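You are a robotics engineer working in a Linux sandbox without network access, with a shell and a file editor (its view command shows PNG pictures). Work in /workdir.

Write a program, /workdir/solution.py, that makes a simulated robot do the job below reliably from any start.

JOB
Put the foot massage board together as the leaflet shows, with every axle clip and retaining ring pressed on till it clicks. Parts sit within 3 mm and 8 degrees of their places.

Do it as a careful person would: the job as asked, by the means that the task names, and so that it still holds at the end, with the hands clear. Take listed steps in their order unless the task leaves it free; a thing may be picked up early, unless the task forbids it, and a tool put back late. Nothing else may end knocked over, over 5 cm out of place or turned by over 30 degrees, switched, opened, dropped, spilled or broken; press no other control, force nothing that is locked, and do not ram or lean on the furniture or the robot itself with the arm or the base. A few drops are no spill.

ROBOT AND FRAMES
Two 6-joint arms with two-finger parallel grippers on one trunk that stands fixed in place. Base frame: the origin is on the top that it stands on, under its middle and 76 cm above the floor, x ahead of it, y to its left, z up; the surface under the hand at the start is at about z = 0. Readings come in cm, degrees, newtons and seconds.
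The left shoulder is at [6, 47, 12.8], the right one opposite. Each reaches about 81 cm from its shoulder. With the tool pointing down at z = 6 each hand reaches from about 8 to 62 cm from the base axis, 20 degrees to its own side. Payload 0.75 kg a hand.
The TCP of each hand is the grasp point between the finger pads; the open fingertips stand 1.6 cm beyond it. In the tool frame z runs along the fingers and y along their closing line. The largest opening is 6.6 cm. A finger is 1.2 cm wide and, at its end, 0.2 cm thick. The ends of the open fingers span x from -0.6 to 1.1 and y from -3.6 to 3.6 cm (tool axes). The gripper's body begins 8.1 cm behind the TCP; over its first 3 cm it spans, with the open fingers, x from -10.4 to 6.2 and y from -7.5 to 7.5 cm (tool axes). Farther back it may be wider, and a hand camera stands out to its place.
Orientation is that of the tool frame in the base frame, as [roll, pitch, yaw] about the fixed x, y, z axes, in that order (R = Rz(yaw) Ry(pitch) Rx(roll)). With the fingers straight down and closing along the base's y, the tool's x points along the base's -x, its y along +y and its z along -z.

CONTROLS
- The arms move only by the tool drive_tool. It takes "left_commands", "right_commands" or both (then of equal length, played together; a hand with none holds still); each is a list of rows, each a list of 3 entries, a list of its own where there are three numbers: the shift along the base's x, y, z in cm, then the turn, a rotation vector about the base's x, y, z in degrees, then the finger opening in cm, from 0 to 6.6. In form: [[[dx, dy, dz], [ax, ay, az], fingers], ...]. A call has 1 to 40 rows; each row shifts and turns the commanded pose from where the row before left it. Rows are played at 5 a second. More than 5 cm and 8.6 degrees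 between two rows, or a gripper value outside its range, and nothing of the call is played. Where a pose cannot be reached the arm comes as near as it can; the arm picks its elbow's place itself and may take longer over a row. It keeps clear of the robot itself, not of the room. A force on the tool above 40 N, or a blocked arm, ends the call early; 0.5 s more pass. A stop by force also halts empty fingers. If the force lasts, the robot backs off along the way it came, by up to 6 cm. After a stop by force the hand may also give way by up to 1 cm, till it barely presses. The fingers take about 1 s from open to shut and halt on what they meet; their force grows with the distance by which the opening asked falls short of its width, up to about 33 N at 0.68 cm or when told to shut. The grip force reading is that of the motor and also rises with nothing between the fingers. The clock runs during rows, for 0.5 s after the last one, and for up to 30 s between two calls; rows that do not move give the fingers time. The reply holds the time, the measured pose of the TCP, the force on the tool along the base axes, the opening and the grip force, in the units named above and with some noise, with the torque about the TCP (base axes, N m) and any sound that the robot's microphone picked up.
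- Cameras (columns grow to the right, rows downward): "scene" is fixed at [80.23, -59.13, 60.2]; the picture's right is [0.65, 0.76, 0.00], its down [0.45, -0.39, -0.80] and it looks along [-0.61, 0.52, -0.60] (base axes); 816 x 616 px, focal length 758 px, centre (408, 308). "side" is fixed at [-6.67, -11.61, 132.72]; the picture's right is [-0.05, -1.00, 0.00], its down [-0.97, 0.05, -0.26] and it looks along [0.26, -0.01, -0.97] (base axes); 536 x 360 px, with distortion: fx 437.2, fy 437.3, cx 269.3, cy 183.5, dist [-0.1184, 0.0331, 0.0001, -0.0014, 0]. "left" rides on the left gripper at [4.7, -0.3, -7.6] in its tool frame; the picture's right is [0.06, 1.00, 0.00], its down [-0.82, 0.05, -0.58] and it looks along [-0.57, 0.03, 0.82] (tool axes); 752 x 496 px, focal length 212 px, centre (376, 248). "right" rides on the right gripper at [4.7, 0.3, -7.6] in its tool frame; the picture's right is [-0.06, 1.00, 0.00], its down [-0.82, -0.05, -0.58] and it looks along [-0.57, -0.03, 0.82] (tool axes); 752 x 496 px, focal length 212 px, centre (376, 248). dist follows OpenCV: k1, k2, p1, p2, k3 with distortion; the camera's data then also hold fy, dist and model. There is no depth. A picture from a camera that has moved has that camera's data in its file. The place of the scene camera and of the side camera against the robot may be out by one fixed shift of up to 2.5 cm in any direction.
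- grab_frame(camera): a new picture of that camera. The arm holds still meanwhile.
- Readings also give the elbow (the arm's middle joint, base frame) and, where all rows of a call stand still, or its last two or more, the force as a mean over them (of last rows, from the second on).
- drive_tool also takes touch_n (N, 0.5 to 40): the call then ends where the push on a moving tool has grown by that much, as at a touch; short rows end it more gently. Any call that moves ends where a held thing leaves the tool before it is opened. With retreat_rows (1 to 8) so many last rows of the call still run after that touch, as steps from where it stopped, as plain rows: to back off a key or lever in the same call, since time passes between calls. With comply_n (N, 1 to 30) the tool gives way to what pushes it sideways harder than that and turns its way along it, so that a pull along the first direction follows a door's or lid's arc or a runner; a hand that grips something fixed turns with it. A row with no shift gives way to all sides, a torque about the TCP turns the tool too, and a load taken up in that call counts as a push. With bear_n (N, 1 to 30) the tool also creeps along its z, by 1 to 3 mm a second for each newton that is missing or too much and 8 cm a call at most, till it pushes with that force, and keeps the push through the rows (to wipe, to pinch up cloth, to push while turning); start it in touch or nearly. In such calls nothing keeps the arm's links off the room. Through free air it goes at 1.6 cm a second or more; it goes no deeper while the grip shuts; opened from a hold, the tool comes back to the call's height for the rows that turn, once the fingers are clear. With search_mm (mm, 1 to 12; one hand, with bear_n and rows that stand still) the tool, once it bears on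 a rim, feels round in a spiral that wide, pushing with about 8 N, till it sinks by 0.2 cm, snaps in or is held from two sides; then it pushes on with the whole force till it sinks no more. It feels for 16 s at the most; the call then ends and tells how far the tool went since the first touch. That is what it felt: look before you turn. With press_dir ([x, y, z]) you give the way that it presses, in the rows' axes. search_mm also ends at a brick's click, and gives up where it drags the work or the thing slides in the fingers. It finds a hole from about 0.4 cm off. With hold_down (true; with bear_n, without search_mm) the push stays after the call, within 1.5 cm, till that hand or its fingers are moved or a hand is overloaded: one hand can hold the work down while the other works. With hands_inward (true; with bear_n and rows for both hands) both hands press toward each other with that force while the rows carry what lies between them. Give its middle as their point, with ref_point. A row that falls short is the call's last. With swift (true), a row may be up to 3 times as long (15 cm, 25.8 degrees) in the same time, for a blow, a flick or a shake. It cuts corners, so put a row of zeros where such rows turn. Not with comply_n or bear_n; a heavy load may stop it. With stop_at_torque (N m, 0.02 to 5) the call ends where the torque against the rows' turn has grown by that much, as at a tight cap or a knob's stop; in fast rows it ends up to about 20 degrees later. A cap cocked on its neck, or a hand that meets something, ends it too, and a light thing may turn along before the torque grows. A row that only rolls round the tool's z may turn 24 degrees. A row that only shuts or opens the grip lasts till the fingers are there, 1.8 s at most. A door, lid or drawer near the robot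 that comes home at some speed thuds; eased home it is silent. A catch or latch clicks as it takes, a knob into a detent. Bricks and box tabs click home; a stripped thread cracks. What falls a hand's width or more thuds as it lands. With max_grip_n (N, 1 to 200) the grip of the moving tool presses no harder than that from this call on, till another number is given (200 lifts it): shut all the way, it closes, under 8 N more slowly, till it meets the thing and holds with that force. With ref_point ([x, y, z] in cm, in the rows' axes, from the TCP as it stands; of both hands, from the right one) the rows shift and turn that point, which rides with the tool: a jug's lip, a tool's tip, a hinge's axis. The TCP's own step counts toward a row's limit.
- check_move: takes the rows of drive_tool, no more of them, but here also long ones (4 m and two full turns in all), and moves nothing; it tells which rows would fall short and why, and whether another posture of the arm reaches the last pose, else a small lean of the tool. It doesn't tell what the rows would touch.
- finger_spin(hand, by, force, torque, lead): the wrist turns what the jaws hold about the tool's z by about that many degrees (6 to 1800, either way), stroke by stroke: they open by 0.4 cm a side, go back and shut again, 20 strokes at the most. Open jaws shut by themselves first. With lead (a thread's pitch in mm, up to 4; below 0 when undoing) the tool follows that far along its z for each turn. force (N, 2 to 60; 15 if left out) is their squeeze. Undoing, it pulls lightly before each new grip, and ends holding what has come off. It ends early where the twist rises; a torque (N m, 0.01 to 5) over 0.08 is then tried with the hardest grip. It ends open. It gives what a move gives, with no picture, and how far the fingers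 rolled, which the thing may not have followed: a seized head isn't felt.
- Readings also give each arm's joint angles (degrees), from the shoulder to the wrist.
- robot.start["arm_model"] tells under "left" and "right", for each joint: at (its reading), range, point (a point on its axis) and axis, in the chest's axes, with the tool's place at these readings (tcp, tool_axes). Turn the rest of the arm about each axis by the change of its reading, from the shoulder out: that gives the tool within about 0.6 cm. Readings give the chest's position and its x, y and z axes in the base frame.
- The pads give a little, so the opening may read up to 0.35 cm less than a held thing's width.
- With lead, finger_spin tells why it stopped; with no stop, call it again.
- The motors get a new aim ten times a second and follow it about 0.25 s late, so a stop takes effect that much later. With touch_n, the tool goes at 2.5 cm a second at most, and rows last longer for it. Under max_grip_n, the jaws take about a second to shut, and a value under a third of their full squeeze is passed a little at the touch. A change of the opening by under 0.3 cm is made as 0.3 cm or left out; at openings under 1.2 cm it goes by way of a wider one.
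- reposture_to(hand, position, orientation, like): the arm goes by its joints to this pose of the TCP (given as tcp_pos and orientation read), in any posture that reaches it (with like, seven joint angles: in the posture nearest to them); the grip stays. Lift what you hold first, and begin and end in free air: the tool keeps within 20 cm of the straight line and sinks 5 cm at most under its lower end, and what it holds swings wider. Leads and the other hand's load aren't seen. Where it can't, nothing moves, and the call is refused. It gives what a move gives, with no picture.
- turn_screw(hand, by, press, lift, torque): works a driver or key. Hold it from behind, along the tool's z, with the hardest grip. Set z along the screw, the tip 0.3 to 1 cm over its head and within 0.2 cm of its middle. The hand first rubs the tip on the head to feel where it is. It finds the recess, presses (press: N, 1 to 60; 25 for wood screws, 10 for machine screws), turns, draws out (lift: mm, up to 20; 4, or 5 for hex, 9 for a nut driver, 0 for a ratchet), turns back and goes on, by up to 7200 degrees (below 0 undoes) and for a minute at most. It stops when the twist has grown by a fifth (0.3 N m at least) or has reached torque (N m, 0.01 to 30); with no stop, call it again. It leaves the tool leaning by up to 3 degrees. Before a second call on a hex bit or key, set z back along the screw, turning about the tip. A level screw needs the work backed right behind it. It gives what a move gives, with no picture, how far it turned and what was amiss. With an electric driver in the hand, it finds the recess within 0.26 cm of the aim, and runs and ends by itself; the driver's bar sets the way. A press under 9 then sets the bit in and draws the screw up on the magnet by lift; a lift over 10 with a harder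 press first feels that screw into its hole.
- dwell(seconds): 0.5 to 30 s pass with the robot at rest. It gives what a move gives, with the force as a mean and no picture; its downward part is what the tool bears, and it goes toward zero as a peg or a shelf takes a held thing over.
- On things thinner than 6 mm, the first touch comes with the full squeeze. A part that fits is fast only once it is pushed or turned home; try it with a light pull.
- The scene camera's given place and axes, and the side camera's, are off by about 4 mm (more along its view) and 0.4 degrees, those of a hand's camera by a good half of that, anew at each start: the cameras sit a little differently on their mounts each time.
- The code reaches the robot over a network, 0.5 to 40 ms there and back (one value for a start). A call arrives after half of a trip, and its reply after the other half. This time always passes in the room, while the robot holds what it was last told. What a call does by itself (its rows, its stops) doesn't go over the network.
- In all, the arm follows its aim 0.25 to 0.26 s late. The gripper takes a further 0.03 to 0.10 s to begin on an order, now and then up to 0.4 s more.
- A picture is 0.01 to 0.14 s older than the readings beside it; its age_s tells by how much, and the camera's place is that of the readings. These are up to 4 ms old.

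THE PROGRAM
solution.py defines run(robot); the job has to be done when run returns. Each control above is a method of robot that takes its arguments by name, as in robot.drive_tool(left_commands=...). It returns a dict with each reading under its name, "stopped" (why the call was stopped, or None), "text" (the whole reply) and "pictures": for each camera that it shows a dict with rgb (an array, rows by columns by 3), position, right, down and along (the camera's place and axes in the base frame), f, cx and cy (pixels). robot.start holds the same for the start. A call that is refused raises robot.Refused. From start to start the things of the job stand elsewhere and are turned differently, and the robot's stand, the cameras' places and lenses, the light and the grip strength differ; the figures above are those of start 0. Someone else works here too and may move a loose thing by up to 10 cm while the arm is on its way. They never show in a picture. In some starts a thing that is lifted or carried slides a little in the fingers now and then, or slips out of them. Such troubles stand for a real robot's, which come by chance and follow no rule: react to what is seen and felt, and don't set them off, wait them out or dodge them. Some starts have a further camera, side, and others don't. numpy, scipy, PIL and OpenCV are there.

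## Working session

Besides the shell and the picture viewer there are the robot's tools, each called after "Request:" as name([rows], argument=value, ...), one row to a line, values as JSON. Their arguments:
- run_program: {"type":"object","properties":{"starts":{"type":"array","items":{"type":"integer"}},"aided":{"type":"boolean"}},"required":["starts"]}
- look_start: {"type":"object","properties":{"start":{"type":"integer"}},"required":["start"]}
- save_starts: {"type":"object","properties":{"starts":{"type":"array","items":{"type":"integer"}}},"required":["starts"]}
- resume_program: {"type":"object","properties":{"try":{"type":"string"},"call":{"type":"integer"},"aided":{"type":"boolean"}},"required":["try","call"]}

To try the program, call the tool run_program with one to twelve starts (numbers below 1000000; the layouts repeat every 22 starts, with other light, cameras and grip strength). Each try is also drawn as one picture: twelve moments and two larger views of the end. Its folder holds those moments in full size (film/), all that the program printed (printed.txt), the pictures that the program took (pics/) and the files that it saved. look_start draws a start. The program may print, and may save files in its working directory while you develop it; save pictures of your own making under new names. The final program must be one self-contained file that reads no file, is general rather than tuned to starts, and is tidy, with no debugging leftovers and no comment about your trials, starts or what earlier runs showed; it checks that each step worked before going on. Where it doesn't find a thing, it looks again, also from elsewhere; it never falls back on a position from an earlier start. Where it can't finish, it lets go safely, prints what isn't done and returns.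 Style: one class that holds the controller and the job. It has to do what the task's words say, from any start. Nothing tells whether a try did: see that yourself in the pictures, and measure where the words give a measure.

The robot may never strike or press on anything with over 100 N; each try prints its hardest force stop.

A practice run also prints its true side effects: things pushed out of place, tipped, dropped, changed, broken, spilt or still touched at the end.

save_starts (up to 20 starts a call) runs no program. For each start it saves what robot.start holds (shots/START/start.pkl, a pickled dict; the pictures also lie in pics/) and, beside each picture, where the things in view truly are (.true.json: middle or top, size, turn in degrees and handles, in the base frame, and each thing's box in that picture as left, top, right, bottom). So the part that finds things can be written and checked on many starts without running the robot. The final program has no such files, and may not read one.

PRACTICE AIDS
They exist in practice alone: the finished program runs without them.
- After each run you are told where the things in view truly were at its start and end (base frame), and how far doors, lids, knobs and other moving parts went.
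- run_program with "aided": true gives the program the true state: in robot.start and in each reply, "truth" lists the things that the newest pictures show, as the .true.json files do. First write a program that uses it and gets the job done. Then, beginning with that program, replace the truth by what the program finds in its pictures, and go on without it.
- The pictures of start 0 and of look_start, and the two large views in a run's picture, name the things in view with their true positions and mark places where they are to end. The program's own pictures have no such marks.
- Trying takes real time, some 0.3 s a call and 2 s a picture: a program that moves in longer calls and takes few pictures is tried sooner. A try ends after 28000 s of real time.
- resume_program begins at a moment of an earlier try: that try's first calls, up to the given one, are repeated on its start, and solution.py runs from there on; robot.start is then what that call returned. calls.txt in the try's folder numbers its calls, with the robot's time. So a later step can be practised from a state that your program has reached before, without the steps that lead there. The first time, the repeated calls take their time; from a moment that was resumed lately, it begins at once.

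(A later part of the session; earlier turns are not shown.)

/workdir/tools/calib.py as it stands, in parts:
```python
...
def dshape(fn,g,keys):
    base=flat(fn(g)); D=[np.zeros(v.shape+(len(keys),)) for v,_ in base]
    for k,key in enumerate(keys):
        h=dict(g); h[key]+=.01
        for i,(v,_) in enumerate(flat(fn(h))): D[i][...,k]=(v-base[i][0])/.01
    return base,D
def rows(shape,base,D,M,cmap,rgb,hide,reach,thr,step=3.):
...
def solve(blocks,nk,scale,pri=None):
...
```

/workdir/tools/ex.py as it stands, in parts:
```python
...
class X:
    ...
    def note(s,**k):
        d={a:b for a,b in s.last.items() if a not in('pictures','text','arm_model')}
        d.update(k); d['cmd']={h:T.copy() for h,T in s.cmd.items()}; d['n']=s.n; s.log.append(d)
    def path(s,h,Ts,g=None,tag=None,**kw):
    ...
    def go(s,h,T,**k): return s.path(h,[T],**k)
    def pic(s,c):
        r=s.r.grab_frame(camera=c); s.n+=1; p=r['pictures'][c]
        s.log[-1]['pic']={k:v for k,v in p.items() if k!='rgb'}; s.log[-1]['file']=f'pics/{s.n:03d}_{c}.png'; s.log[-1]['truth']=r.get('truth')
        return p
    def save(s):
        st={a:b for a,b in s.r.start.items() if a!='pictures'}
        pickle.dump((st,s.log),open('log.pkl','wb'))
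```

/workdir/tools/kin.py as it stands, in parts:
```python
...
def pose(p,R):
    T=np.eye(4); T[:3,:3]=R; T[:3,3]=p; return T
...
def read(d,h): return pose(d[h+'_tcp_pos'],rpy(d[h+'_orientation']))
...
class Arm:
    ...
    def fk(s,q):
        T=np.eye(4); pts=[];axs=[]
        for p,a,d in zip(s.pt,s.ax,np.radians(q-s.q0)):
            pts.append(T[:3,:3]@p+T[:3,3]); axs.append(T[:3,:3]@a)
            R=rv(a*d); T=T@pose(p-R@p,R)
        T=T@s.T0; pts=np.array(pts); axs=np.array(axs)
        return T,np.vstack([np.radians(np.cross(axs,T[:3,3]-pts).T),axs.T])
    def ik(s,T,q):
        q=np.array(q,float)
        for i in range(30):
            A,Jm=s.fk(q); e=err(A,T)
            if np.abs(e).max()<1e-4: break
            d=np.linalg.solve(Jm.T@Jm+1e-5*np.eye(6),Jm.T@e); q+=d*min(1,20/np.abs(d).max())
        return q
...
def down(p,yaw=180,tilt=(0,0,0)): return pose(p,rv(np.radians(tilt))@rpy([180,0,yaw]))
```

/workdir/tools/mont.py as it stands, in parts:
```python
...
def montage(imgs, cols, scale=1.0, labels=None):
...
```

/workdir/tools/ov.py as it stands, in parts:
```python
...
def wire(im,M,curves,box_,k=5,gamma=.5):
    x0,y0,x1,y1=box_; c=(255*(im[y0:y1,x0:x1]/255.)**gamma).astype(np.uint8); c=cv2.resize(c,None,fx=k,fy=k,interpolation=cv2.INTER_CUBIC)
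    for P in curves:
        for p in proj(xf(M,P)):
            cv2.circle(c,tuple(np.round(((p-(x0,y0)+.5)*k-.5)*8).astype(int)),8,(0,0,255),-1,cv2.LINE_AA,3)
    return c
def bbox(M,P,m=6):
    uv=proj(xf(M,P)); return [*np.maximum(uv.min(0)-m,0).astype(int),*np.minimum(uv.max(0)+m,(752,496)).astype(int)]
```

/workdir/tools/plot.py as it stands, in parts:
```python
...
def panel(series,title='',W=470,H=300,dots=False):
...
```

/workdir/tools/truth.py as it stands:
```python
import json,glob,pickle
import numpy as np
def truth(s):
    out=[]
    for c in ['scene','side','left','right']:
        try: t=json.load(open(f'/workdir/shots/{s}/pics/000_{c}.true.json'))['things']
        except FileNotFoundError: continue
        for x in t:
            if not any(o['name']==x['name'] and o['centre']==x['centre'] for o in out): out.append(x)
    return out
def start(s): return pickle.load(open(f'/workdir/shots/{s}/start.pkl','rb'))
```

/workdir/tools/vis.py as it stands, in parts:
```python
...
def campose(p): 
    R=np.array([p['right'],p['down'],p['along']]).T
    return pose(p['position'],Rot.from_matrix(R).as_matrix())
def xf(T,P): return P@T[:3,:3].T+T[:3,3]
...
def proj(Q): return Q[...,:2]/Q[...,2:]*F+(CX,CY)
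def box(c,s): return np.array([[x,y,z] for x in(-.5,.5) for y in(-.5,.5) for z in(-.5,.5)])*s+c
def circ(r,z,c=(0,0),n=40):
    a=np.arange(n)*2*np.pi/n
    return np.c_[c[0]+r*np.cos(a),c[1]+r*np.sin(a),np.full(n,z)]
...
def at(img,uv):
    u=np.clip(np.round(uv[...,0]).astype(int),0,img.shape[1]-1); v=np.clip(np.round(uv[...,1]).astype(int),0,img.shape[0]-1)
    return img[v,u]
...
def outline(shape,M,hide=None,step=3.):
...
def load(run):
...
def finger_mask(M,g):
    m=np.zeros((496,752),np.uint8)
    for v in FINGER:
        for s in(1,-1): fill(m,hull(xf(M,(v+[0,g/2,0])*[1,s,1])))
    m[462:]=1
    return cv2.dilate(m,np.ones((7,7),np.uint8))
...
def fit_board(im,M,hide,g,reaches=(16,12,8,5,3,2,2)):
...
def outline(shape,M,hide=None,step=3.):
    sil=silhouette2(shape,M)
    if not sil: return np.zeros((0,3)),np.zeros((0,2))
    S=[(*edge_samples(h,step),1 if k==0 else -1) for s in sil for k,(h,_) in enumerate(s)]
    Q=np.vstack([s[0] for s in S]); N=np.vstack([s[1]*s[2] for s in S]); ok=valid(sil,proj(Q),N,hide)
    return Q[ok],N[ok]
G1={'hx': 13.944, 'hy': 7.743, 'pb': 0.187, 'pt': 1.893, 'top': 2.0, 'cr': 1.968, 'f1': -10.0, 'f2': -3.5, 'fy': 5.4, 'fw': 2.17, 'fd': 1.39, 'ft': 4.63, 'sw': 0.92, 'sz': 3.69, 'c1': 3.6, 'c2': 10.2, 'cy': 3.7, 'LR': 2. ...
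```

View /workdir/view/a.png

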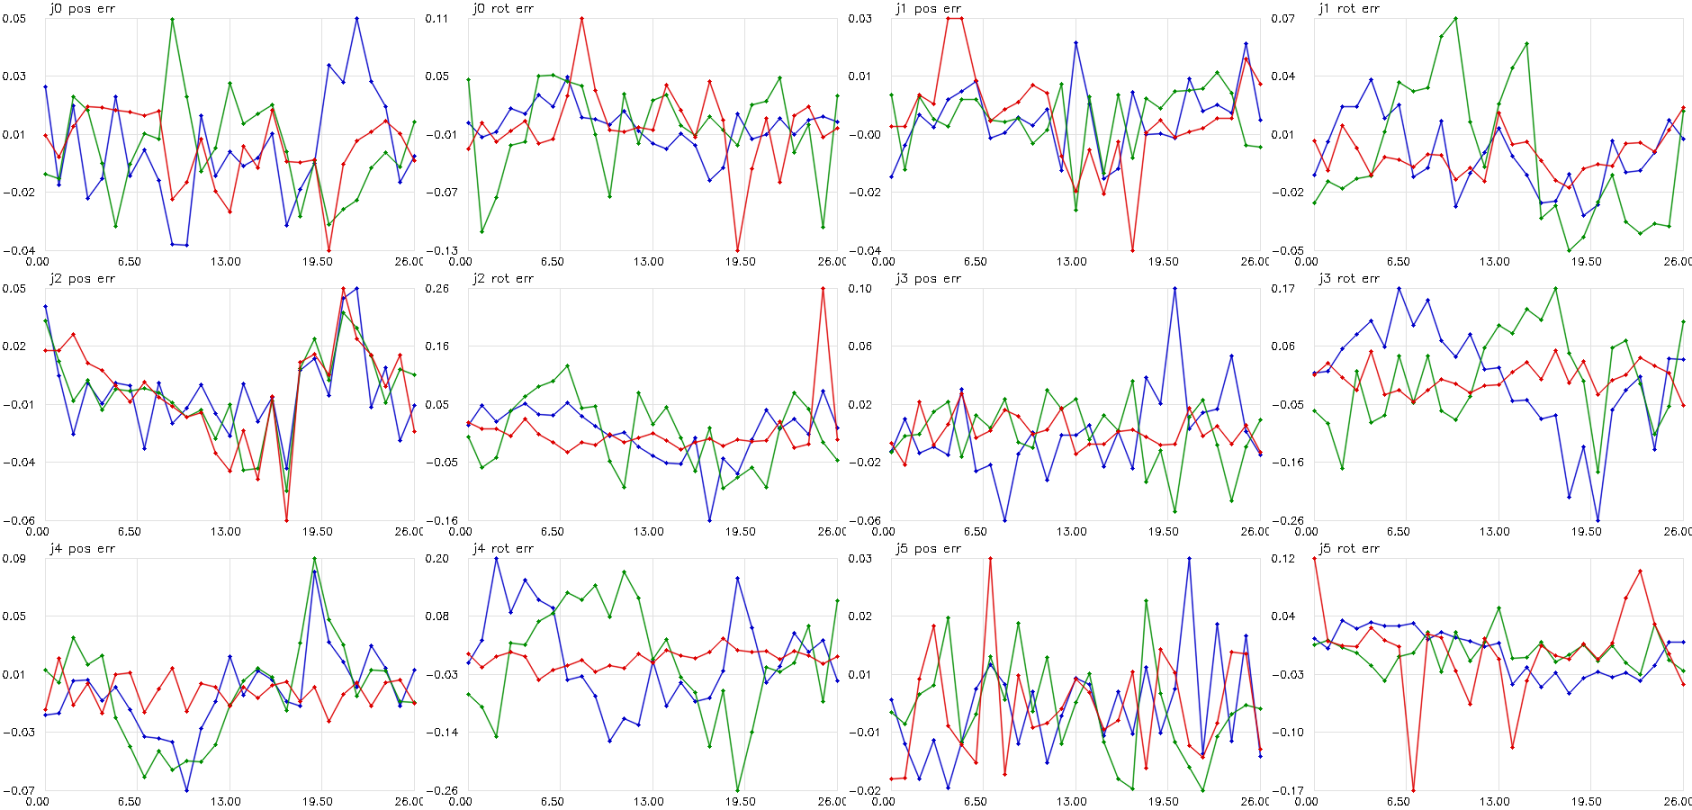

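```bash
cd /workdir
python3 - <<'EOF'
import sys; sys.path.insert(0,'/workdir/tools')
from vis import *; import pickle; from plot import *; from mont import montage
ims=[]
for run in ['006_start3','006_start14','006_start10']:
    st,L=pickle.load(open(f'/workdir/runs/{run}/log.pkl','rb')); 
    D={}
    for h in('left','right'):
        A=Arm(st,h); S=[l for l in L if l['h']==h and l['tag']=='view']
        q=np.array([A.q(l) for l in S]); c=np.array([A.ik(l['cmd'][h],a) for l,a in zip(S,q)])
        r=np.array([np.hypot(*(np.array(l[h+'_tcp_pos'])[:2]-[6,47 if h=='left' else -47])) for l in S])
        D[h]=(np.diff(q,axis=0),(c-q)[1:],r[1:])
    for j in range(6):
        ims.append(panel([(np.clip(D[h][0][:,j],-15,15) if j!=1 else D[h][2],D[h][1][:,j]) for h in D],f'{run} j{j} lag',W=320,H=260,dots=True))
cv2.imwrite('/workdir/view/a.png',montage(ims,6))
EOF
cat > solution.py <<'EOF'
import sys; sys.path.insert(0,'/workdir/tools')
from ex import *
np.set_printoptions(suppress=True,linewidth=200,precision=2)
def run(robot):
    x=X(robot); h='right'; A=x.arm[h]
    def show(t):
        l=x.last; q=A.q(l); tau=A.fk(q)[1].T@np.r_[np.array(l['right_contact_force'])*.573,l['right_ft_torque']]
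        print(t,l['time'],l['right_tcp_pos'],l['right_orientation'],'F',l['right_contact_force'],'lag',A.ik(x.cmd[h],q)-q,'tau',tau,l['stopped'] or '')
    x.go(h,down([28,-12,20]),g=0)
    T=down([33.5,-12,6]); x.go(h,T); show('hover'); x.pic(h)
    for z in [4.5,4,3.5,3,2.5,2,1.5,1,0,-1,-2,-3]:
        T[2,3]=z; x.path(h,[T,T,T]); show(z)
        if x.last['stopped'] or x.last['right_contact_force'][2]>30: break
    x.pic(h)
    T[2,3]=6; x.go(h,T); show('up'); x.pic(h)
    x.path(h,[T]*10,bear_n=10); show('bear10'); print(x.last['text'].split('\n')[0],x.last['text'].split('\n')[-1]); x.pic(h)
    x.path(h,[T]*10,bear_n=25); show('bear25'); x.pic(h)
    x.path(h,[T]*3); show('still')
    T[2,3]+=3; x.go(h,T); show('up3')
    T[2,3]+=3; x.go(h,T); show('up3')
    T[2,3]-=10; x.go(h,T,touch_n=5); show('touch'); print(x.last['text'])
    x.path(h,[T]*3); show('still')
    T[2,3]+=3; x.go(h,T); show('up3')
    T[2,3]+=3; x.go(h,T); show('up3')
    x.save()
EOF
```

```text
(no output)
```

View /workdir/view/a.png

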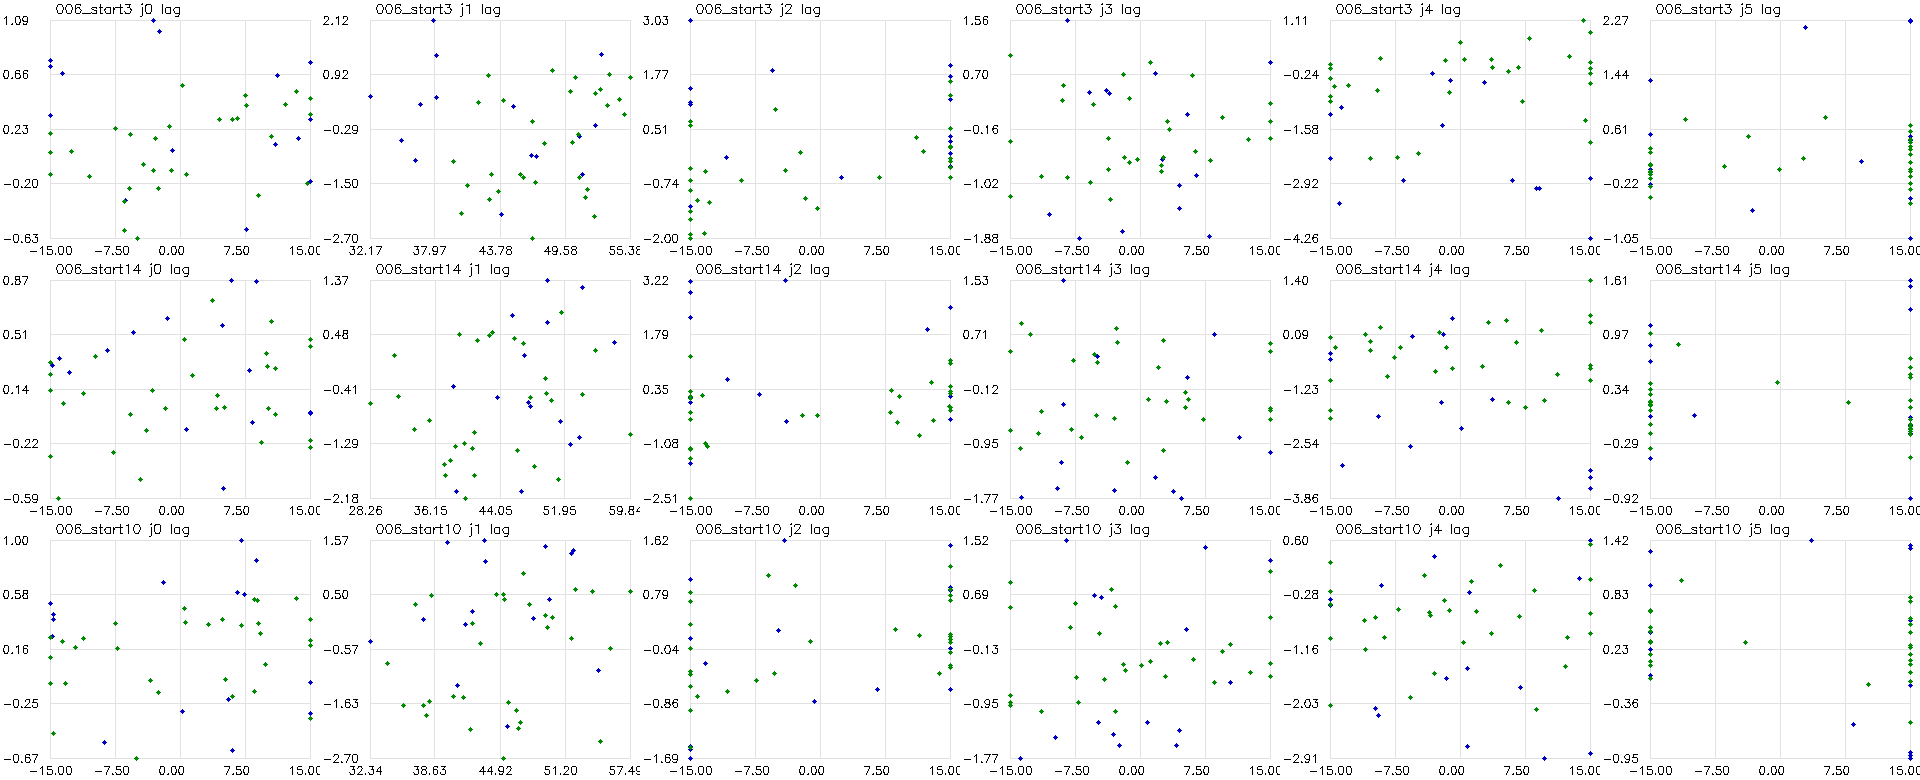

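Request:
run_program(starts=[5], aided=true)

```text
start 5: the program ran to its end; ended at 25 s after 24 calls; force stops 0; side effects: none; picture: runs/007_start5/film.png
truly, at the start (base frame, cm): massage board middle [33.5, -18.8, 2.4], turned -92.0 degrees; ribbed roller middle [36.2, 3.8, 2.8], turned -84.0 degrees; fluted roller middle [35.4, 11.8, 2.8], turned -84.0 degrees; large steel ball middle [26.0, -37.8, 2.7], turned -90.0 degrees; large steel ball middle [26.0, -50.2, 2.7], turned -90.0 degrees; small steel ball middle [24.4, -45.4, 2.3], turned -106.0 degrees; small steel ball middle [33.5, -44.0, 2.3], turned -90.0 degrees; axle clip middle [24.7, 13.2, 1.8], turned 6.0 degrees; axle clip middle [23.6, 9.8, 1.6], turned -178.0 degrees; axle clip middle [25.6, 4.4, 1.8], turned 6.0 degrees; axle clip middle [26.0, 0.1, 1.8], turned 6.0 degrees; large retaining ring middle [33.5, -38.4, 1.8], turned -90.0 degrees; large retaining ring middle [41.6, -47.2, 1.8], turned 132.0 degrees; small retaining ring middle [40.9, -37.7, 1.7], turned 165.0 degrees; small retaining ring middle [32.7, -50.0, 1.7], turned -90.0 degrees; table box left latch middle [33.7, -57.7, 11.9], turned to 148.0 degrees (shut 0.0, open 150.0)
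truly, at the end (base frame, cm): massage board middle [33.5, -18.8, 2.4], turned -92.0 degrees; ribbed roller middle [36.2, 3.8, 2.8], turned -84.0 degrees; fluted roller middle [35.4, 11.8, 2.8], turned -84.0 degrees; large steel ball middle [26.0, -37.8, 2.7], turned -90.0 degrees; large steel ball middle [26.0, -50.2, 2.7], turned -90.0 degrees; small steel ball middle [24.4, -45.4, 2.3], turned -106.0 degrees; small steel ball middle [33.5, -44.0, 2.3], turned -90.0 degrees; axle clip middle [24.7, 13.2, 1.8], turned 6.0 degrees; axle clip middle [23.6, 9.8, 1.6], turned -178.0 degrees; axle clip middle [25.6, 4.4, 1.8], turned 6.0 degrees; axle clip middle [26.0, 0.1, 1.8], turned 6.0 degrees; large retaining ring middle [33.5, -38.4, 1.8], turned -90.0 degrees; large retaining ring middle [41.6, -47.2, 1.8], turned 132.0 degrees; small retaining ring middle [40.9, -37.7, 1.7], turned 165.0 degrees; small retaining ring middle [32.7, -50.0, 1.7], turned -90.0 degrees; roller board middle [32.3, 7.3, 0.7], turned -84.0 degrees
truly, parts that move: table box left latch turns from 0 (shut) to 150 (open) degrees: 148 at the start, 148 to 148 on the way, 148 at the end
46  0.54  4.5  -0.52] tau [ 0.11 -6.81 -3.57  0.04  0.63 -0.02] 
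time: 16.0 chest axes: [[1.0, 0.0, 0.0002], [0.0, 1.0, -0.0001], [-0.0002, 0.0001, 1.0]]
bear25 18.6 [33.46, -12.1, 3.55] [179.7, 0.8, 179.9] F [-3.8, -4.6, 27.9] lag [-0.16 -1.44 -2.85  0.51  5.01 -0.5 ] tau [  0.14 -11.08  -4.65   0.05   1.88  -0.08] 
still 19.8 [33.46, -12.1, 3.55] [179.7, 0.8, 180.0] F [-4.4, -5.6, 27.9] lag [-0.16 -1.44 -2.85  0.51  5.02 -0.4 ] tau [  0.07 -10.96  -4.24   0.06   2.12  -0.07] 
up3 20.5 [33.19, -12.42, 3.95] [-178.8, -0.3, -180.0] F [-4.2, -4.5, -2.5] lag [-0.21 -3.57 -4.74  0.56  7.18 -0.45] tau [0.23 1.35 2.44 0.09 0.92 0.  ] 
up3 21.2 [33.15, -12.47, 6.08] [-177.9, -1.0, 179.9] F [0.2, 0.2, -6.5] lag [-0.21 -4.06 -5.59  0.54  7.38 -0.49] tau [-0.03  2.55  1.36 -0.03 -0.39  0.02] 
touch 22.5 [33.38, -12.18, 6.02] [-178.8, -0.3, 179.9] F [0.7, 1.5, -1.0] lag [-0.2   3.16  3.34  0.54 -7.63 -0.52] tau [ 0.16  0.03 -0.55  0.09 -0.63  0.01] stopped in row 1 (right hand): the force on the tool changed by as much as was asked; the commanded pose now lies on the row's line, as far along as the tool got
time: 22.5
left_tcp_pos: [39.64, 46.94, 25.07]
left_orientation: [179.9, -0.4, 180.0]
left_contact_force: [0.7, -0.4, 0.4]
left_ft_torque: [-0.06, 0.08, 0.0]
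left_finger_gap: 6.59
left_grip_force: 0.1
left_joint angles: [0.2, -4.0, 0.0, 90.3, -0.1, 94.1, 0.1]
left_elbow: [9.89, 47.02, 43.1]
right_tcp_pos: [33.38, -12.18, 6.02]
right_orientation: [-178.8, -0.3, 179.9]
right_contact_force: [0.7, 1.5, -1.0]
right_ft_torque: [0.25, -0.17, -0.01]
right_finger_gap: 0.0
right_grip_force: 24.2
right_joint angles: [52.0, 23.0, 0.0, 90.7, -0.5, 67.4, 52.2]
right_elbow: [16.6, -33.4, 38.1]
right joints allow a turn about the tool's z of: [120.0, -220.0]
chest position: [0.01, 0.02, 12.8]
chest axes: [[1.0, 0.0, 0.0], [0.0, 1.0, 0.0], [0.0, 0.0, 1.0]]
stopped in row 1 (right hand): the force on the tool changed by as much as was asked; the commanded pose now lies on the row's line, as far along as the tool got
still 23.6 [33.38, -12.18, 6.01] [-178.8, -0.3, 179.9] F [4.7, 5.8, 0.9] lag [-0.2   3.15  3.33  0.54 -7.61 -0.52] tau [-0.09 -0.55 -2.28  0.01 -1.13  0.04] 
up3 24.4 [33.28, -12.36, 7.8] [-177.8, -1.1, 179.9] F [-0.4, 0.4, -6.7] lag [-0.15  1.34  3.6   0.51 -7.35 -0.41] tau [ 0.25  2.68  1.53  0.11 -0.34  0.  ] 
up3 25.1 [33.35, -12.26, 10.73] [-177.8, -1.0, 180.0] F [-1.2, 0.8, -6.2] lag [-0.2   0.68  4.39  0.58 -7.42 -0.33] tau [ 0.62  2.46  1.49  0.34 -0.31  0.02]
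```

```bash
cd /workdir; head -17 runs/007_start5/printed.txt | cut -c1-220
```

```text
hover 4.3 [33.38, -11.98, 6.36] [-179.7, 0.5, 179.9] F [0.1, 2.0, 5.1] lag [-0.4   0.42  0.07  0.63 -0.42 -0.75] tau [ 0.51 -2.13 -1.69  0.14 -0.09 -0.  ] 
4.5 5.5 [33.4, -11.99, 4.71] [-179.7, 0.5, 179.9] F [0.5, 1.9, 4.7] lag [-0.37  0.31 -0.06  0.64 -0.18 -0.75] tau [ 0.36 -1.89 -1.52  0.12 -0.01 -0.01] 
4 6.7 [33.39, -12.05, 4.17] [-179.7, 0.4, 179.9] F [-1.0, 0.7, 4.3] lag [-0.3   0.33 -0.19  0.56 -0.14 -0.65] tau [ 0.52 -1.59 -0.81  0.16  0.33  0.02] 
3.5 7.8 [33.46, -12.04, 3.73] [-179.8, 0.5, 179.9] F [0.3, 1.6, 3.5] lag [-0.24  0.38 -0.15  0.59 -0.09 -0.61] tau [ 0.31 -1.32 -1.05  0.11  0.08  0.02] 
3 9.0 [33.45, -12.06, 3.54] [-179.8, 0.5, 179.9] F [2.1, 2.5, 13.6] lag [-0.24  0.7  -0.01  0.59 -0.54 -0.61] tau [ 0.   -5.85 -4.23 -0.03 -0.17 -0.05] 
2.5 10.1 [33.45, -12.07, 3.54] [-180.0, 0.6, 179.9] F [-1.2, -1.0, 21.6] lag [-0.21  1.3   0.07  0.54 -1.   -0.56] tau [ 0.21 -8.77 -4.53  0.07  0.97 -0.07] 
2 11.3 [33.45, -12.08, 3.54] [179.8, 0.8, 179.9] F [-3.3, -4.7, 28.6] lag [-0.22  1.95  0.07  0.58 -1.37 -0.59] tau [ -0.08 -11.42  -4.91  -0.01   1.84  -0.06] 
1.5 12.4 [33.45, -12.09, 3.54] [179.5, 1.0, 179.9] F [-4.8, -5.3, 35.5] lag [-0.2   2.65 -0.02  0.55 -1.62 -0.56] tau [  0.29 -14.22  -6.17   0.16   2.18  -0.07] 
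up 13.4 [33.08, -12.51, 4.41] [-178.2, -0.8, 179.9] F [-1.7, -1.1, -5.8] lag [-0.23 -1.31 -1.24  0.52  0.63 -0.55] tau [ 0.37  2.42  1.87  0.07  0.05 -0.08] 
bear10 16.0 [33.47, -12.09, 3.55] [-180.0, 0.6, 179.9] F [-0.9, -0.8, 16.5] lag [-0.17 -1.67 -2.46  0.54  4.5  -0.52] tau [ 0.11 -6.81 -3.57  0.04  0.63 -0.02] 
time: 16.0 chest axes: [[1.0, 0.0, 0.0002], [0.0, 1.0, -0.0001], [-0.0002, 0.0001, 1.0]]
bear25 18.6 [33.46, -12.1, 3.55] [179.7, 0.8, 179.9] F [-3.8, -4.6, 27.9] lag [-0.16 -1.44 -2.85  0.51  5.01 -0.5 ] tau [  0.14 -11.08  -4.65   0.05   1.88  -0.08] 
still 19.8 [33.46, -12.1, 3.55] [179.7, 0.8, 180.0] F [-4.4, -5.6, 27.9] lag [-0.16 -1.44 -2.85  0.51  5.02 -0.4 ] tau [  0.07 -10.96  -4.24   0.06   2.12  -0.07] 
up3 20.5 [33.19, -12.42, 3.95] [-178.8, -0.3, -180.0] F [-4.2, -4.5, -2.5] lag [-0.21 -3.57 -4.74  0.56  7.18 -0.45] tau [0.23 1.35 2.44 0.09 0.92 0.  ] 
up3 21.2 [33.15, -12.47, 6.08] [-177.9, -1.0, 179.9] F [0.2, 0.2, -6.5] lag [-0.21 -4.06 -5.59  0.54  7.38 -0.49] tau [-0.03  2.55  1.36 -0.03 -0.39  0.02] 
touch 22.5 [33.38, -12.18, 6.02] [-178.8, -0.3, 179.9] F [0.7, 1.5, -1.0] lag [-0.2   3.16  3.34  0.54 -7.63 -0.52] tau [ 0.16  0.03 -0.55  0.09 -0.63  0.01] stopped in row 1 (right hand): the force on the tool changed b
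time: 22.5
```

```bash
cd /workdir
python3 - <<'EOF'
import sys; sys.path.insert(0,'/workdir/tools')
from truth import *; from kin import *
def lean(p,sy,z):
    r=np.hypot(p[0]-6,p[1]-sy)
    for t in range(0,70,1):
        a=np.radians(t)
        if np.hypot(r-20*np.sin(a),z+20*np.cos(a)-12.8)<59: return t
    return 99
for s in list(range(16))+[38]+list(range(17,22)):
    T=truth(s); g=lambda n:[t for t in T if t['name']==n]
    b=g('massage board')[0]; B=pose([*b['centre'][:2],0],rpy([0,0,b['yaw']])); P=lambda x,y:(B@[x,y,0,1])[:2]
    o=f'{s:2d} '
    for n,X in(('ribbed roller',-10),('fluted roller',-3.5)):
        o+=f"| {n[:3]} Lplace {lean(P(X,0),47,8):2d} Rpick {lean(g(n)[0]['centre'],-47,5):2d} Rplace {lean(P(X,0),-47,8):2d} "
    o+=f"| forks L {[lean(P(x,y),47,7) for x in(-10,-3.5) for y in(-5.4,5.4)]} R {[lean(P(x,y),-47,7) for x in(-10,-3.5) for y in(-5.4,5.4)]} clipsR {sorted(lean(c['centre'],-47,4) for c in g('axle clip'))} cupsR {[lean(P(x,y),-47,7) for x in(3.6,10.2) for y in(-3.7,3.7)]}"
    la=g('table box left latch')
    if la: o+=f" latch gap {min(t['centre'][1]-la[0]['centre'][1] for t in T if 'ring' in t['name']):.1f} {la[0]['centre']}"
    print(o)
EOF
python3 - <<'EOF'
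import sys; sys.path.insert(0,'/workdir/tools')
from truth import *; from vis import *; from mont import montage
def ortho(p,z=0,k=5):
    xs=np.arange(75,-10,-1/k); ys=np.arange(60,-80,-1/k); X,Y=np.meshgrid(xs,ys,indexing='ij')
    Q=xf(np.linalg.inv(campose(p)),np.stack([X,Y,0*X+z],-1)); n=Q[...,:2]/Q[...,2:]
    if 'dist' in p:
        r2=(n**2).sum(-1,keepdims=True); n=n*(1+p['dist'][0]*r2+p['dist'][1]*r2**2)
    uv=n*p['f']+(p['cx']-.5,p['cy']-.5); im=cv2.remap(p['rgb'][...,::-1].copy(),uv[...,0].astype('f4'),uv[...,1].astype('f4'),cv2.INTER_CUBIC)
    for x in range(0,71,10): cv2.line(im,(0,(75-x)*k),(im.shape[1],(75-x)*k),(255,255,0)); cv2.putText(im,str(x),(0,(75-x)*k),0,.4,(0,255,255))
    for y in range(-70,60,10): cv2.line(im,((60-y)*k,0),((60-y)*k,im.shape[0]),(255,255,0)); cv2.putText(im,str(y),((60-y)*k,10),0,.4,(0,255,255))
    return im
cv2.imwrite('/workdir/view/a.png',montage([ortho(start(s)['pictures']['side']) for s in(3,4,7,9,12,13)],2,1.2,[3,4,7,9,12,13]))
EOF
```

```text
 0 | rib Lplace  0 Rpick 21 Rplace  0 | flu Lplace 17 Rpick 41 Rplace  0 | forks L [0, 7, 11, 22] R [0, 0, 0, 0] clipsR [0, 10, 21, 33] cupsR [0, 0, 0, 0] latch gap 7.7 [33.7, -52.7, 11.9]
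 1 | rib Lplace 48 Rpick 10 Rplace  0 | flu Lplace 28 Rpick 31 Rplace  0 | forks L [55, 42, 34, 23] R [0, 0, 0, 0] clipsR [0, 3, 15, 28] cupsR [0, 0, 0, 0]
 2 | rib Lplace 12 Rpick  3 Rplace  0 | flu Lplace 28 Rpick 22 Rplace  0 | forks L [4, 19, 21, 35] R [0, 0, 0, 0] clipsR [0, 0, 4, 16] cupsR [0, 0, 0, 0]
 3 | rib Lplace  0 Rpick 46 Rplace 10 | flu Lplace  0 Rpick 99 Rplace  0 | forks L [0, 6, 0, 0] R [22, 0, 12, 0] clipsR [25, 38, 54, 99] cupsR [0, 0, 0, 0] latch gap 4.3 [34.6, -42.4, 11.9]
 4 | rib Lplace 53 Rpick  0 Rplace  0 | flu Lplace 45 Rpick 16 Rplace  0 | forks L [35, 99, 28, 67] R [0, 0, 0, 0] clipsR [0, 0, 2, 12] cupsR [0, 0, 0, 0] latch gap 7.7 [28.7, -57.7, 11.9]
 5 | rib Lplace 16 Rpick  4 Rplace  0 | flu Lplace 32 Rpick 23 Rplace  0 | forks L [8, 23, 25, 39] R [0, 0, 0, 0] clipsR [0, 0, 5, 15] cupsR [0, 0, 0, 0] latch gap 7.7 [33.7, -57.7, 11.9]
 6 | rib Lplace  0 Rpick  7 Rplace  0 | flu Lplace 13 Rpick 28 Rplace  0 | forks L [0, 3, 7, 19] R [0, 0, 0, 0] clipsR [0, 2, 14, 26] cupsR [0, 0, 0, 0]
 7 | rib Lplace 21 Rpick 15 Rplace  0 | flu Lplace 24 Rpick 37 Rplace  0 | forks L [36, 6, 40, 9] R [0, 0, 0, 0] clipsR [0, 8, 20, 29] cupsR [0, 0, 0, 0] latch gap 7.3 [28.7, -52.7, 11.9]
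 8 | rib Lplace  0 Rpick 12 Rplace  0 | flu Lplace 11 Rpick 33 Rplace  0 | forks L [0, 2, 4, 17] R [0, 0, 0, 0] clipsR [0, 6, 18, 30] cupsR [0, 0, 0, 0]
 9 | rib Lplace 33 Rpick 18 Rplace  0 | flu Lplace 29 Rpick 38 Rplace  0 | forks L [17, 49, 13, 46] R [0, 0, 0, 0] clipsR [0, 8, 20, 32] cupsR [0, 0, 0, 0] latch gap 7.7 [33.7, -52.7, 11.9]
10 | rib Lplace 23 Rpick 48 Rplace  0 | flu Lplace  6 Rpick 99 Rplace  0 | forks L [28, 19, 11, 1] R [0, 0, 0, 0] clipsR [26, 40, 57, 99] cupsR [0, 0, 10, 0] latch gap 7.7 [33.7, -42.7, 11.9]
11 | rib Lplace  0 Rpick 12 Rplace  0 | flu Lplace 16 Rpick 33 Rplace  0 | forks L [0, 5, 10, 21] R [0, 0, 0, 0] clipsR [0, 4, 17, 29] cupsR [0, 0, 0, 0] latch gap 7.2 [28.7, -52.7, 11.9]
12 | rib Lplace  0 Rpick 11 Rplace  0 | flu Lplace 10 Rpick 32 Rplace  0 | forks L [0, 0, 5, 15] R [0, 0, 0, 0] clipsR [0, 4, 18, 28] cupsR [0, 0, 0, 0]
13 | rib Lplace 16 Rpick 32 Rplace  0 | flu Lplace 16 Rpick 56 Rplace  0 | forks L [31, 1, 30, 0] R [0, 0, 0, 0] clipsR [9, 22, 32, 45] cupsR [0, 0, 0, 0] latch gap 7.7 [33.7, -47.7, 11.9]
14 | rib Lplace 27 Rpick 32 Rplace  0 | flu Lplace 18 Rpick 59 Rplace  0 | forks L [14, 41, 4, 31] R [0, 0, 0, 0] clipsR [12, 23, 36, 51] cupsR [0, 0, 0, 0] latch gap 6.3 [33.7, -47.7, 11.9]
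15 | rib Lplace  0 Rpick 18 Rplace  0 | flu Lplace 12 Rpick 40 Rplace  0 | forks L [0, 3, 6, 18] R [0, 0, 0, 0] clipsR [0, 10, 22, 32] cupsR [0, 0, 0, 0] latch gap 7.2 [33.7, -52.7, 11.9]
38 | rib Lplace  0 Rpick 50 Rplace  0 | flu Lplace  0 Rpick 99 Rplace  0 | forks L [5, 0, 12, 0] R [0, 0, 0, 0] clipsR [24, 35, 51, 99] cupsR [0, 0, 0, 0] latch gap 7.5 [34.4, -42.5, 11.9]
17 | rib Lplace 29 Rpick 26 Rplace  0 | flu Lplace 16 Rpick 50 Rplace  0 | forks L [18, 40, 4, 26] R [0, 0, 0, 0] clipsR [7, 19, 29, 46] cupsR [0, 0, 0, 0]
18 | rib Lplace 14 Rpick 14 Rplace  0 | flu Lplace  9 Rpick 35 Rplace  0 | forks L [0, 28, 0, 23] R [0, 0, 0, 0] clipsR [0, 6, 18, 28] cupsR [0, 0, 0, 0]
19 | rib Lplace 27 Rpick 18 Rplace  0 | flu Lplace 19 Rpick 40 Rplace  0 | forks L [13, 41, 5, 33] R [0, 0, 0, 0] clipsR [0, 4, 22, 35] cupsR [0, 0, 0, 0]
20 | rib Lplace 36 Rpick  1 Rplace  0 | flu Lplace 33 Rpick 20 Rplace  0 | forks L [54, 20, 51, 17] R [0, 0, 0, 0] clipsR [0, 0, 0, 15] cupsR [0, 0, 0, 0] latch gap 7.5 [28.7, -57.7, 11.9]
21 | rib Lplace 28 Rpick 12 Rplace  0 | flu Lplace 17 Rpick 33 Rplace  0 | forks L [16, 40, 4, 29] R [0, 0, 0, 0] clipsR [0, 6, 18, 30] cupsR [0, 0, 0, 0] latch gap 5.0 [28.7, -52.7, 11.9]
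```

View /workdir/view/a.png

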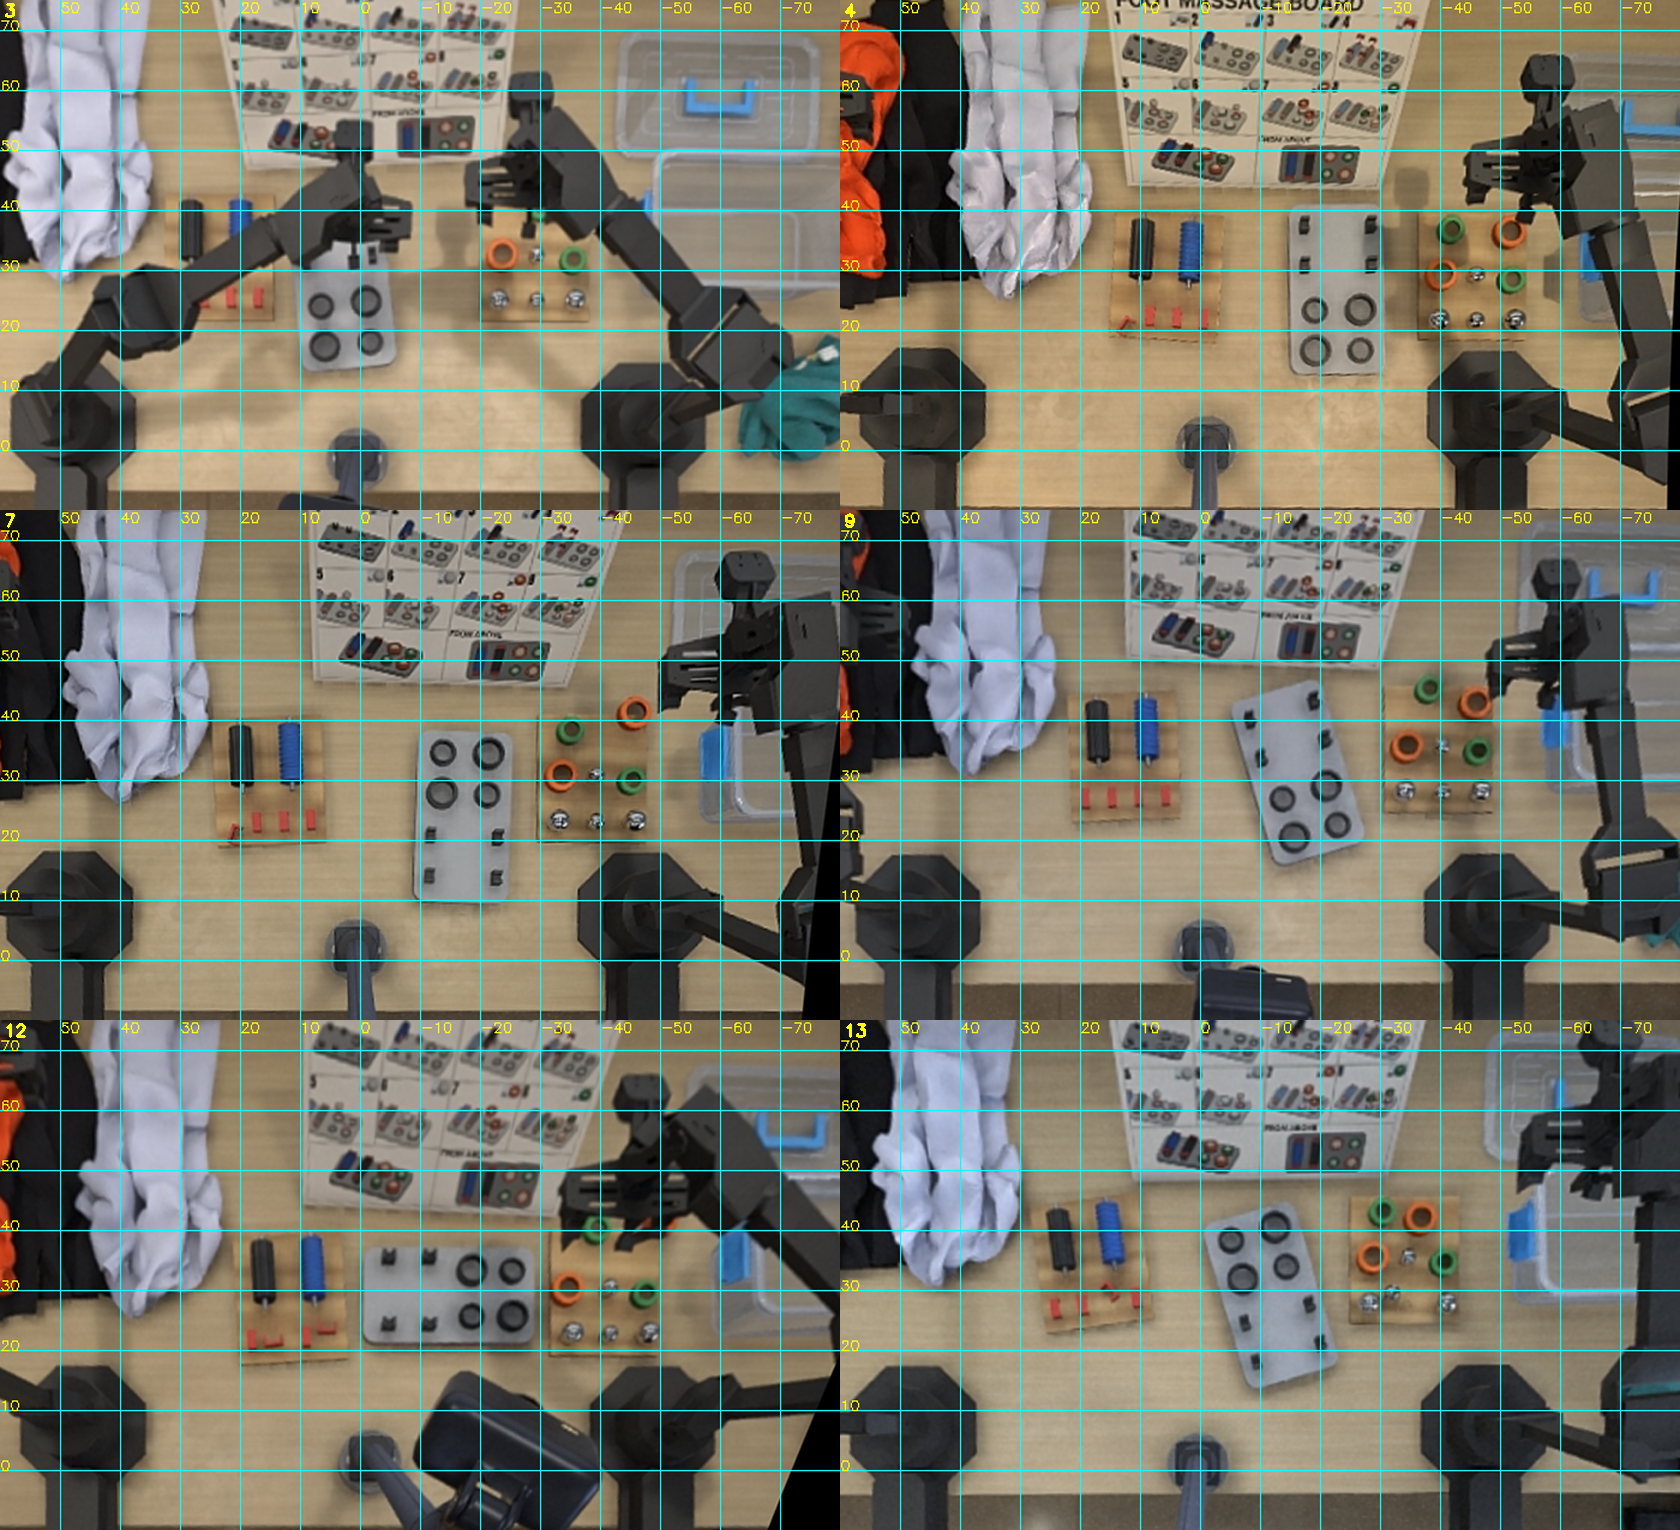

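```bash
cd /workdir
cat > tools/ba3.py <<'EOF'
import sys; sys.path.insert(0,'/workdir/tools')
from calib import *; import pickle; from mont import montage; from ov import *
def rod(r,a,b): return np.vstack([circ(r,a,n=24),circ(r,b,n=24)])[:,[2,0,1]]
def clip(g): return [(box((0,0,g['h']/2-g['p']/2),(g['l'],g['w'],g['p'])),None)]+[(box((s*(g['l']-g['t'])/2,0,0),(g['t'],g['w'],g['h'])),None) for s in(1,-1)]
def ring(g): return [(np.vstack([circ(g['R'],-g['h']/2),circ(g['R'],g['h']/2-g['c']),circ(g['r'],g['h']/2)]),[circ(g['i'],g['h']/2),circ(g['j'],g['h']/2-g['lip']),circ(g['k'],-g['h']/2)])]
def roller(g): return [(rod(g['R'],-g['L'],g['L']),None)]
def cm(im):
    rgb=im[...,::-1].astype(np.float32); l=np.log(rgb+8); a=l[...,0]-l[...,1]; b=l[...,2]-l[...,1]
    return rgb,dict(red=a,orange=a-.5*b,green=-a,blue=b-a,dark=-np.log(rgb.sum(2)+12))
K={'axle clip':(clip,dict(l=3.1,w=1.4,h=1.7,p=.5,t=.4),'red',['w','h','p','t']),
 'large retaining ring':(ring,dict(R=2.55,h=1.9,c=.3,r=2.25,i=1.55,j=1.55,lip=.4,k=2.2),'orange',['h','c','r','i','lip']),
 'small retaining ring':(ring,dict(R=2.15,h=1.7,c=.3,r=1.85,i=1.2,j=1.2,lip=.4,k=1.8),'green',['h','c','r','i','lip']),
 'ribbed roller':(roller,dict(R=1.8,L=4.4),'blue',['R']),'fluted roller':(roller,dict(R=1.8,L=4.4),'dark',['R'])}
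O=pickle.load(open('/workdir/view/V.pkl','rb')); V=[]
for v in O:
    if v['q']<.7: continue
    l=v['l'];h=l['h']; im=cv2.imread(l['file']); hide=cv2.dilate(finger_mask(np.linalg.inv(v['C'])@read(l,h),l[h+'_finger_gap']),np.ones((9,9),np.uint8))
    M,info=fit_board(im,v['M'],hide,G1,(5,3,2,2)); V.append((l,M@np.linalg.inv(v['B']),hide))
ims=[]
for name,(fn,g,cl,keys) in K.items():
    if fn is roller: keys=['R','L']
    W=[]
    for l,C,hide in V:
        for t in l['truth']:
            if t['name']!=name or (t['tilt'] and fn is not roller): continue
            M=C@pose(t['centre'],rpy([0,0,t['yaw']+(90 if fn is roller else 0)])); uv=proj(xf(M,box((0,0,0),(3,3,2))))
            if M[2,3]<3 or np.linalg.norm(M[:3,3])>24 or (uv<0).any() or (uv>(752,496)).any() or at(hide,uv).any(): continue
            W.append([l['file'],M,hide,M.copy()])
    W=W[::max(1,len(W)//25)]
    for it,r in enumerate([6,4,3,2,2,2]):
        S=fn(g); DD=dshape(fn,g,keys); B=[];U=[]
        for w in W:
            rgb,mp=cm(cv2.imread(w[0])); a=rows(S,*DD,w[1],mp[cl],rgb,w[2],r,.2,2.)
            if a is None or len(a[2])<15: continue
            Jp=a[0][:,:3]; A=np.c_[Jp@w[1][:3,:2],np.cross(a[5]-w[1][:3,3],Jp)@w[1][:3,2]]
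            B.append((A,np.c_[a[1],np.ones(len(A))],a[2])); U.append(w)
        x,xs,res=solve(B,len(keys)+1,r/5)
        for k,d in zip(keys,x): g[k]+=d*(it>0)
        if fn is ring: g['j']=g['i']
        for w,p in zip(U,xs): w[1]=w[1]@pose([p[0],p[1],0],rv([0,0,p[2]]))
    print(name,len(U),np.median(abs(res)).round(2),'bias',x[-1].round(2),{k:round(float(a),2) for k,a in g.items()})
    U.sort(key=lambda w:w[1][2,3])
    for w in U[:3]:
        Q,N=outline(fn(g),w[1],w[2]); b=bbox(np.eye(4),Q,12); ims.append(wire(cv2.imread(w[0]),np.eye(4),[Q],b,k=380/max(b[2]-b[0],b[3]-b[1]),gamma=.8))
cv2.imwrite('/workdir/view/a.png',montage(ims,5))
EOF
time python3 tools/ba3.py
```

```text
axle clip 35 0.16 bias -0.38 {'l': 3.1, 'w': 1.42, 'h': 1.63, 'p': 0.38, 't': 0.43}
large retaining ring 3 0.2 bias -0.18 {'R': 2.55, 'h': 1.67, 'c': 0.04, 'r': 2.54, 'i': 1.66, 'j': 1.66, 'lip': -0.14, 'k': 2.2}Traceback (most recent call last):
  File "/workdir/tools/ba3.py", line 37, in <module>
    x,xs,res=solve(B,len(keys)+1,r/5)
             ~~~~~^^^^^^^^^^^^^^^^^^^
  File "/workdir/tools/calib.py", line 41, in solve
    res=np.concatenate([d-A@xp-G@x for (A,G,d),xp in zip(blocks,xs)])
ValueError: need at least one array to concatenate

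real	0m12.042s
user	0m11.549s
sys	0m0.615s
```

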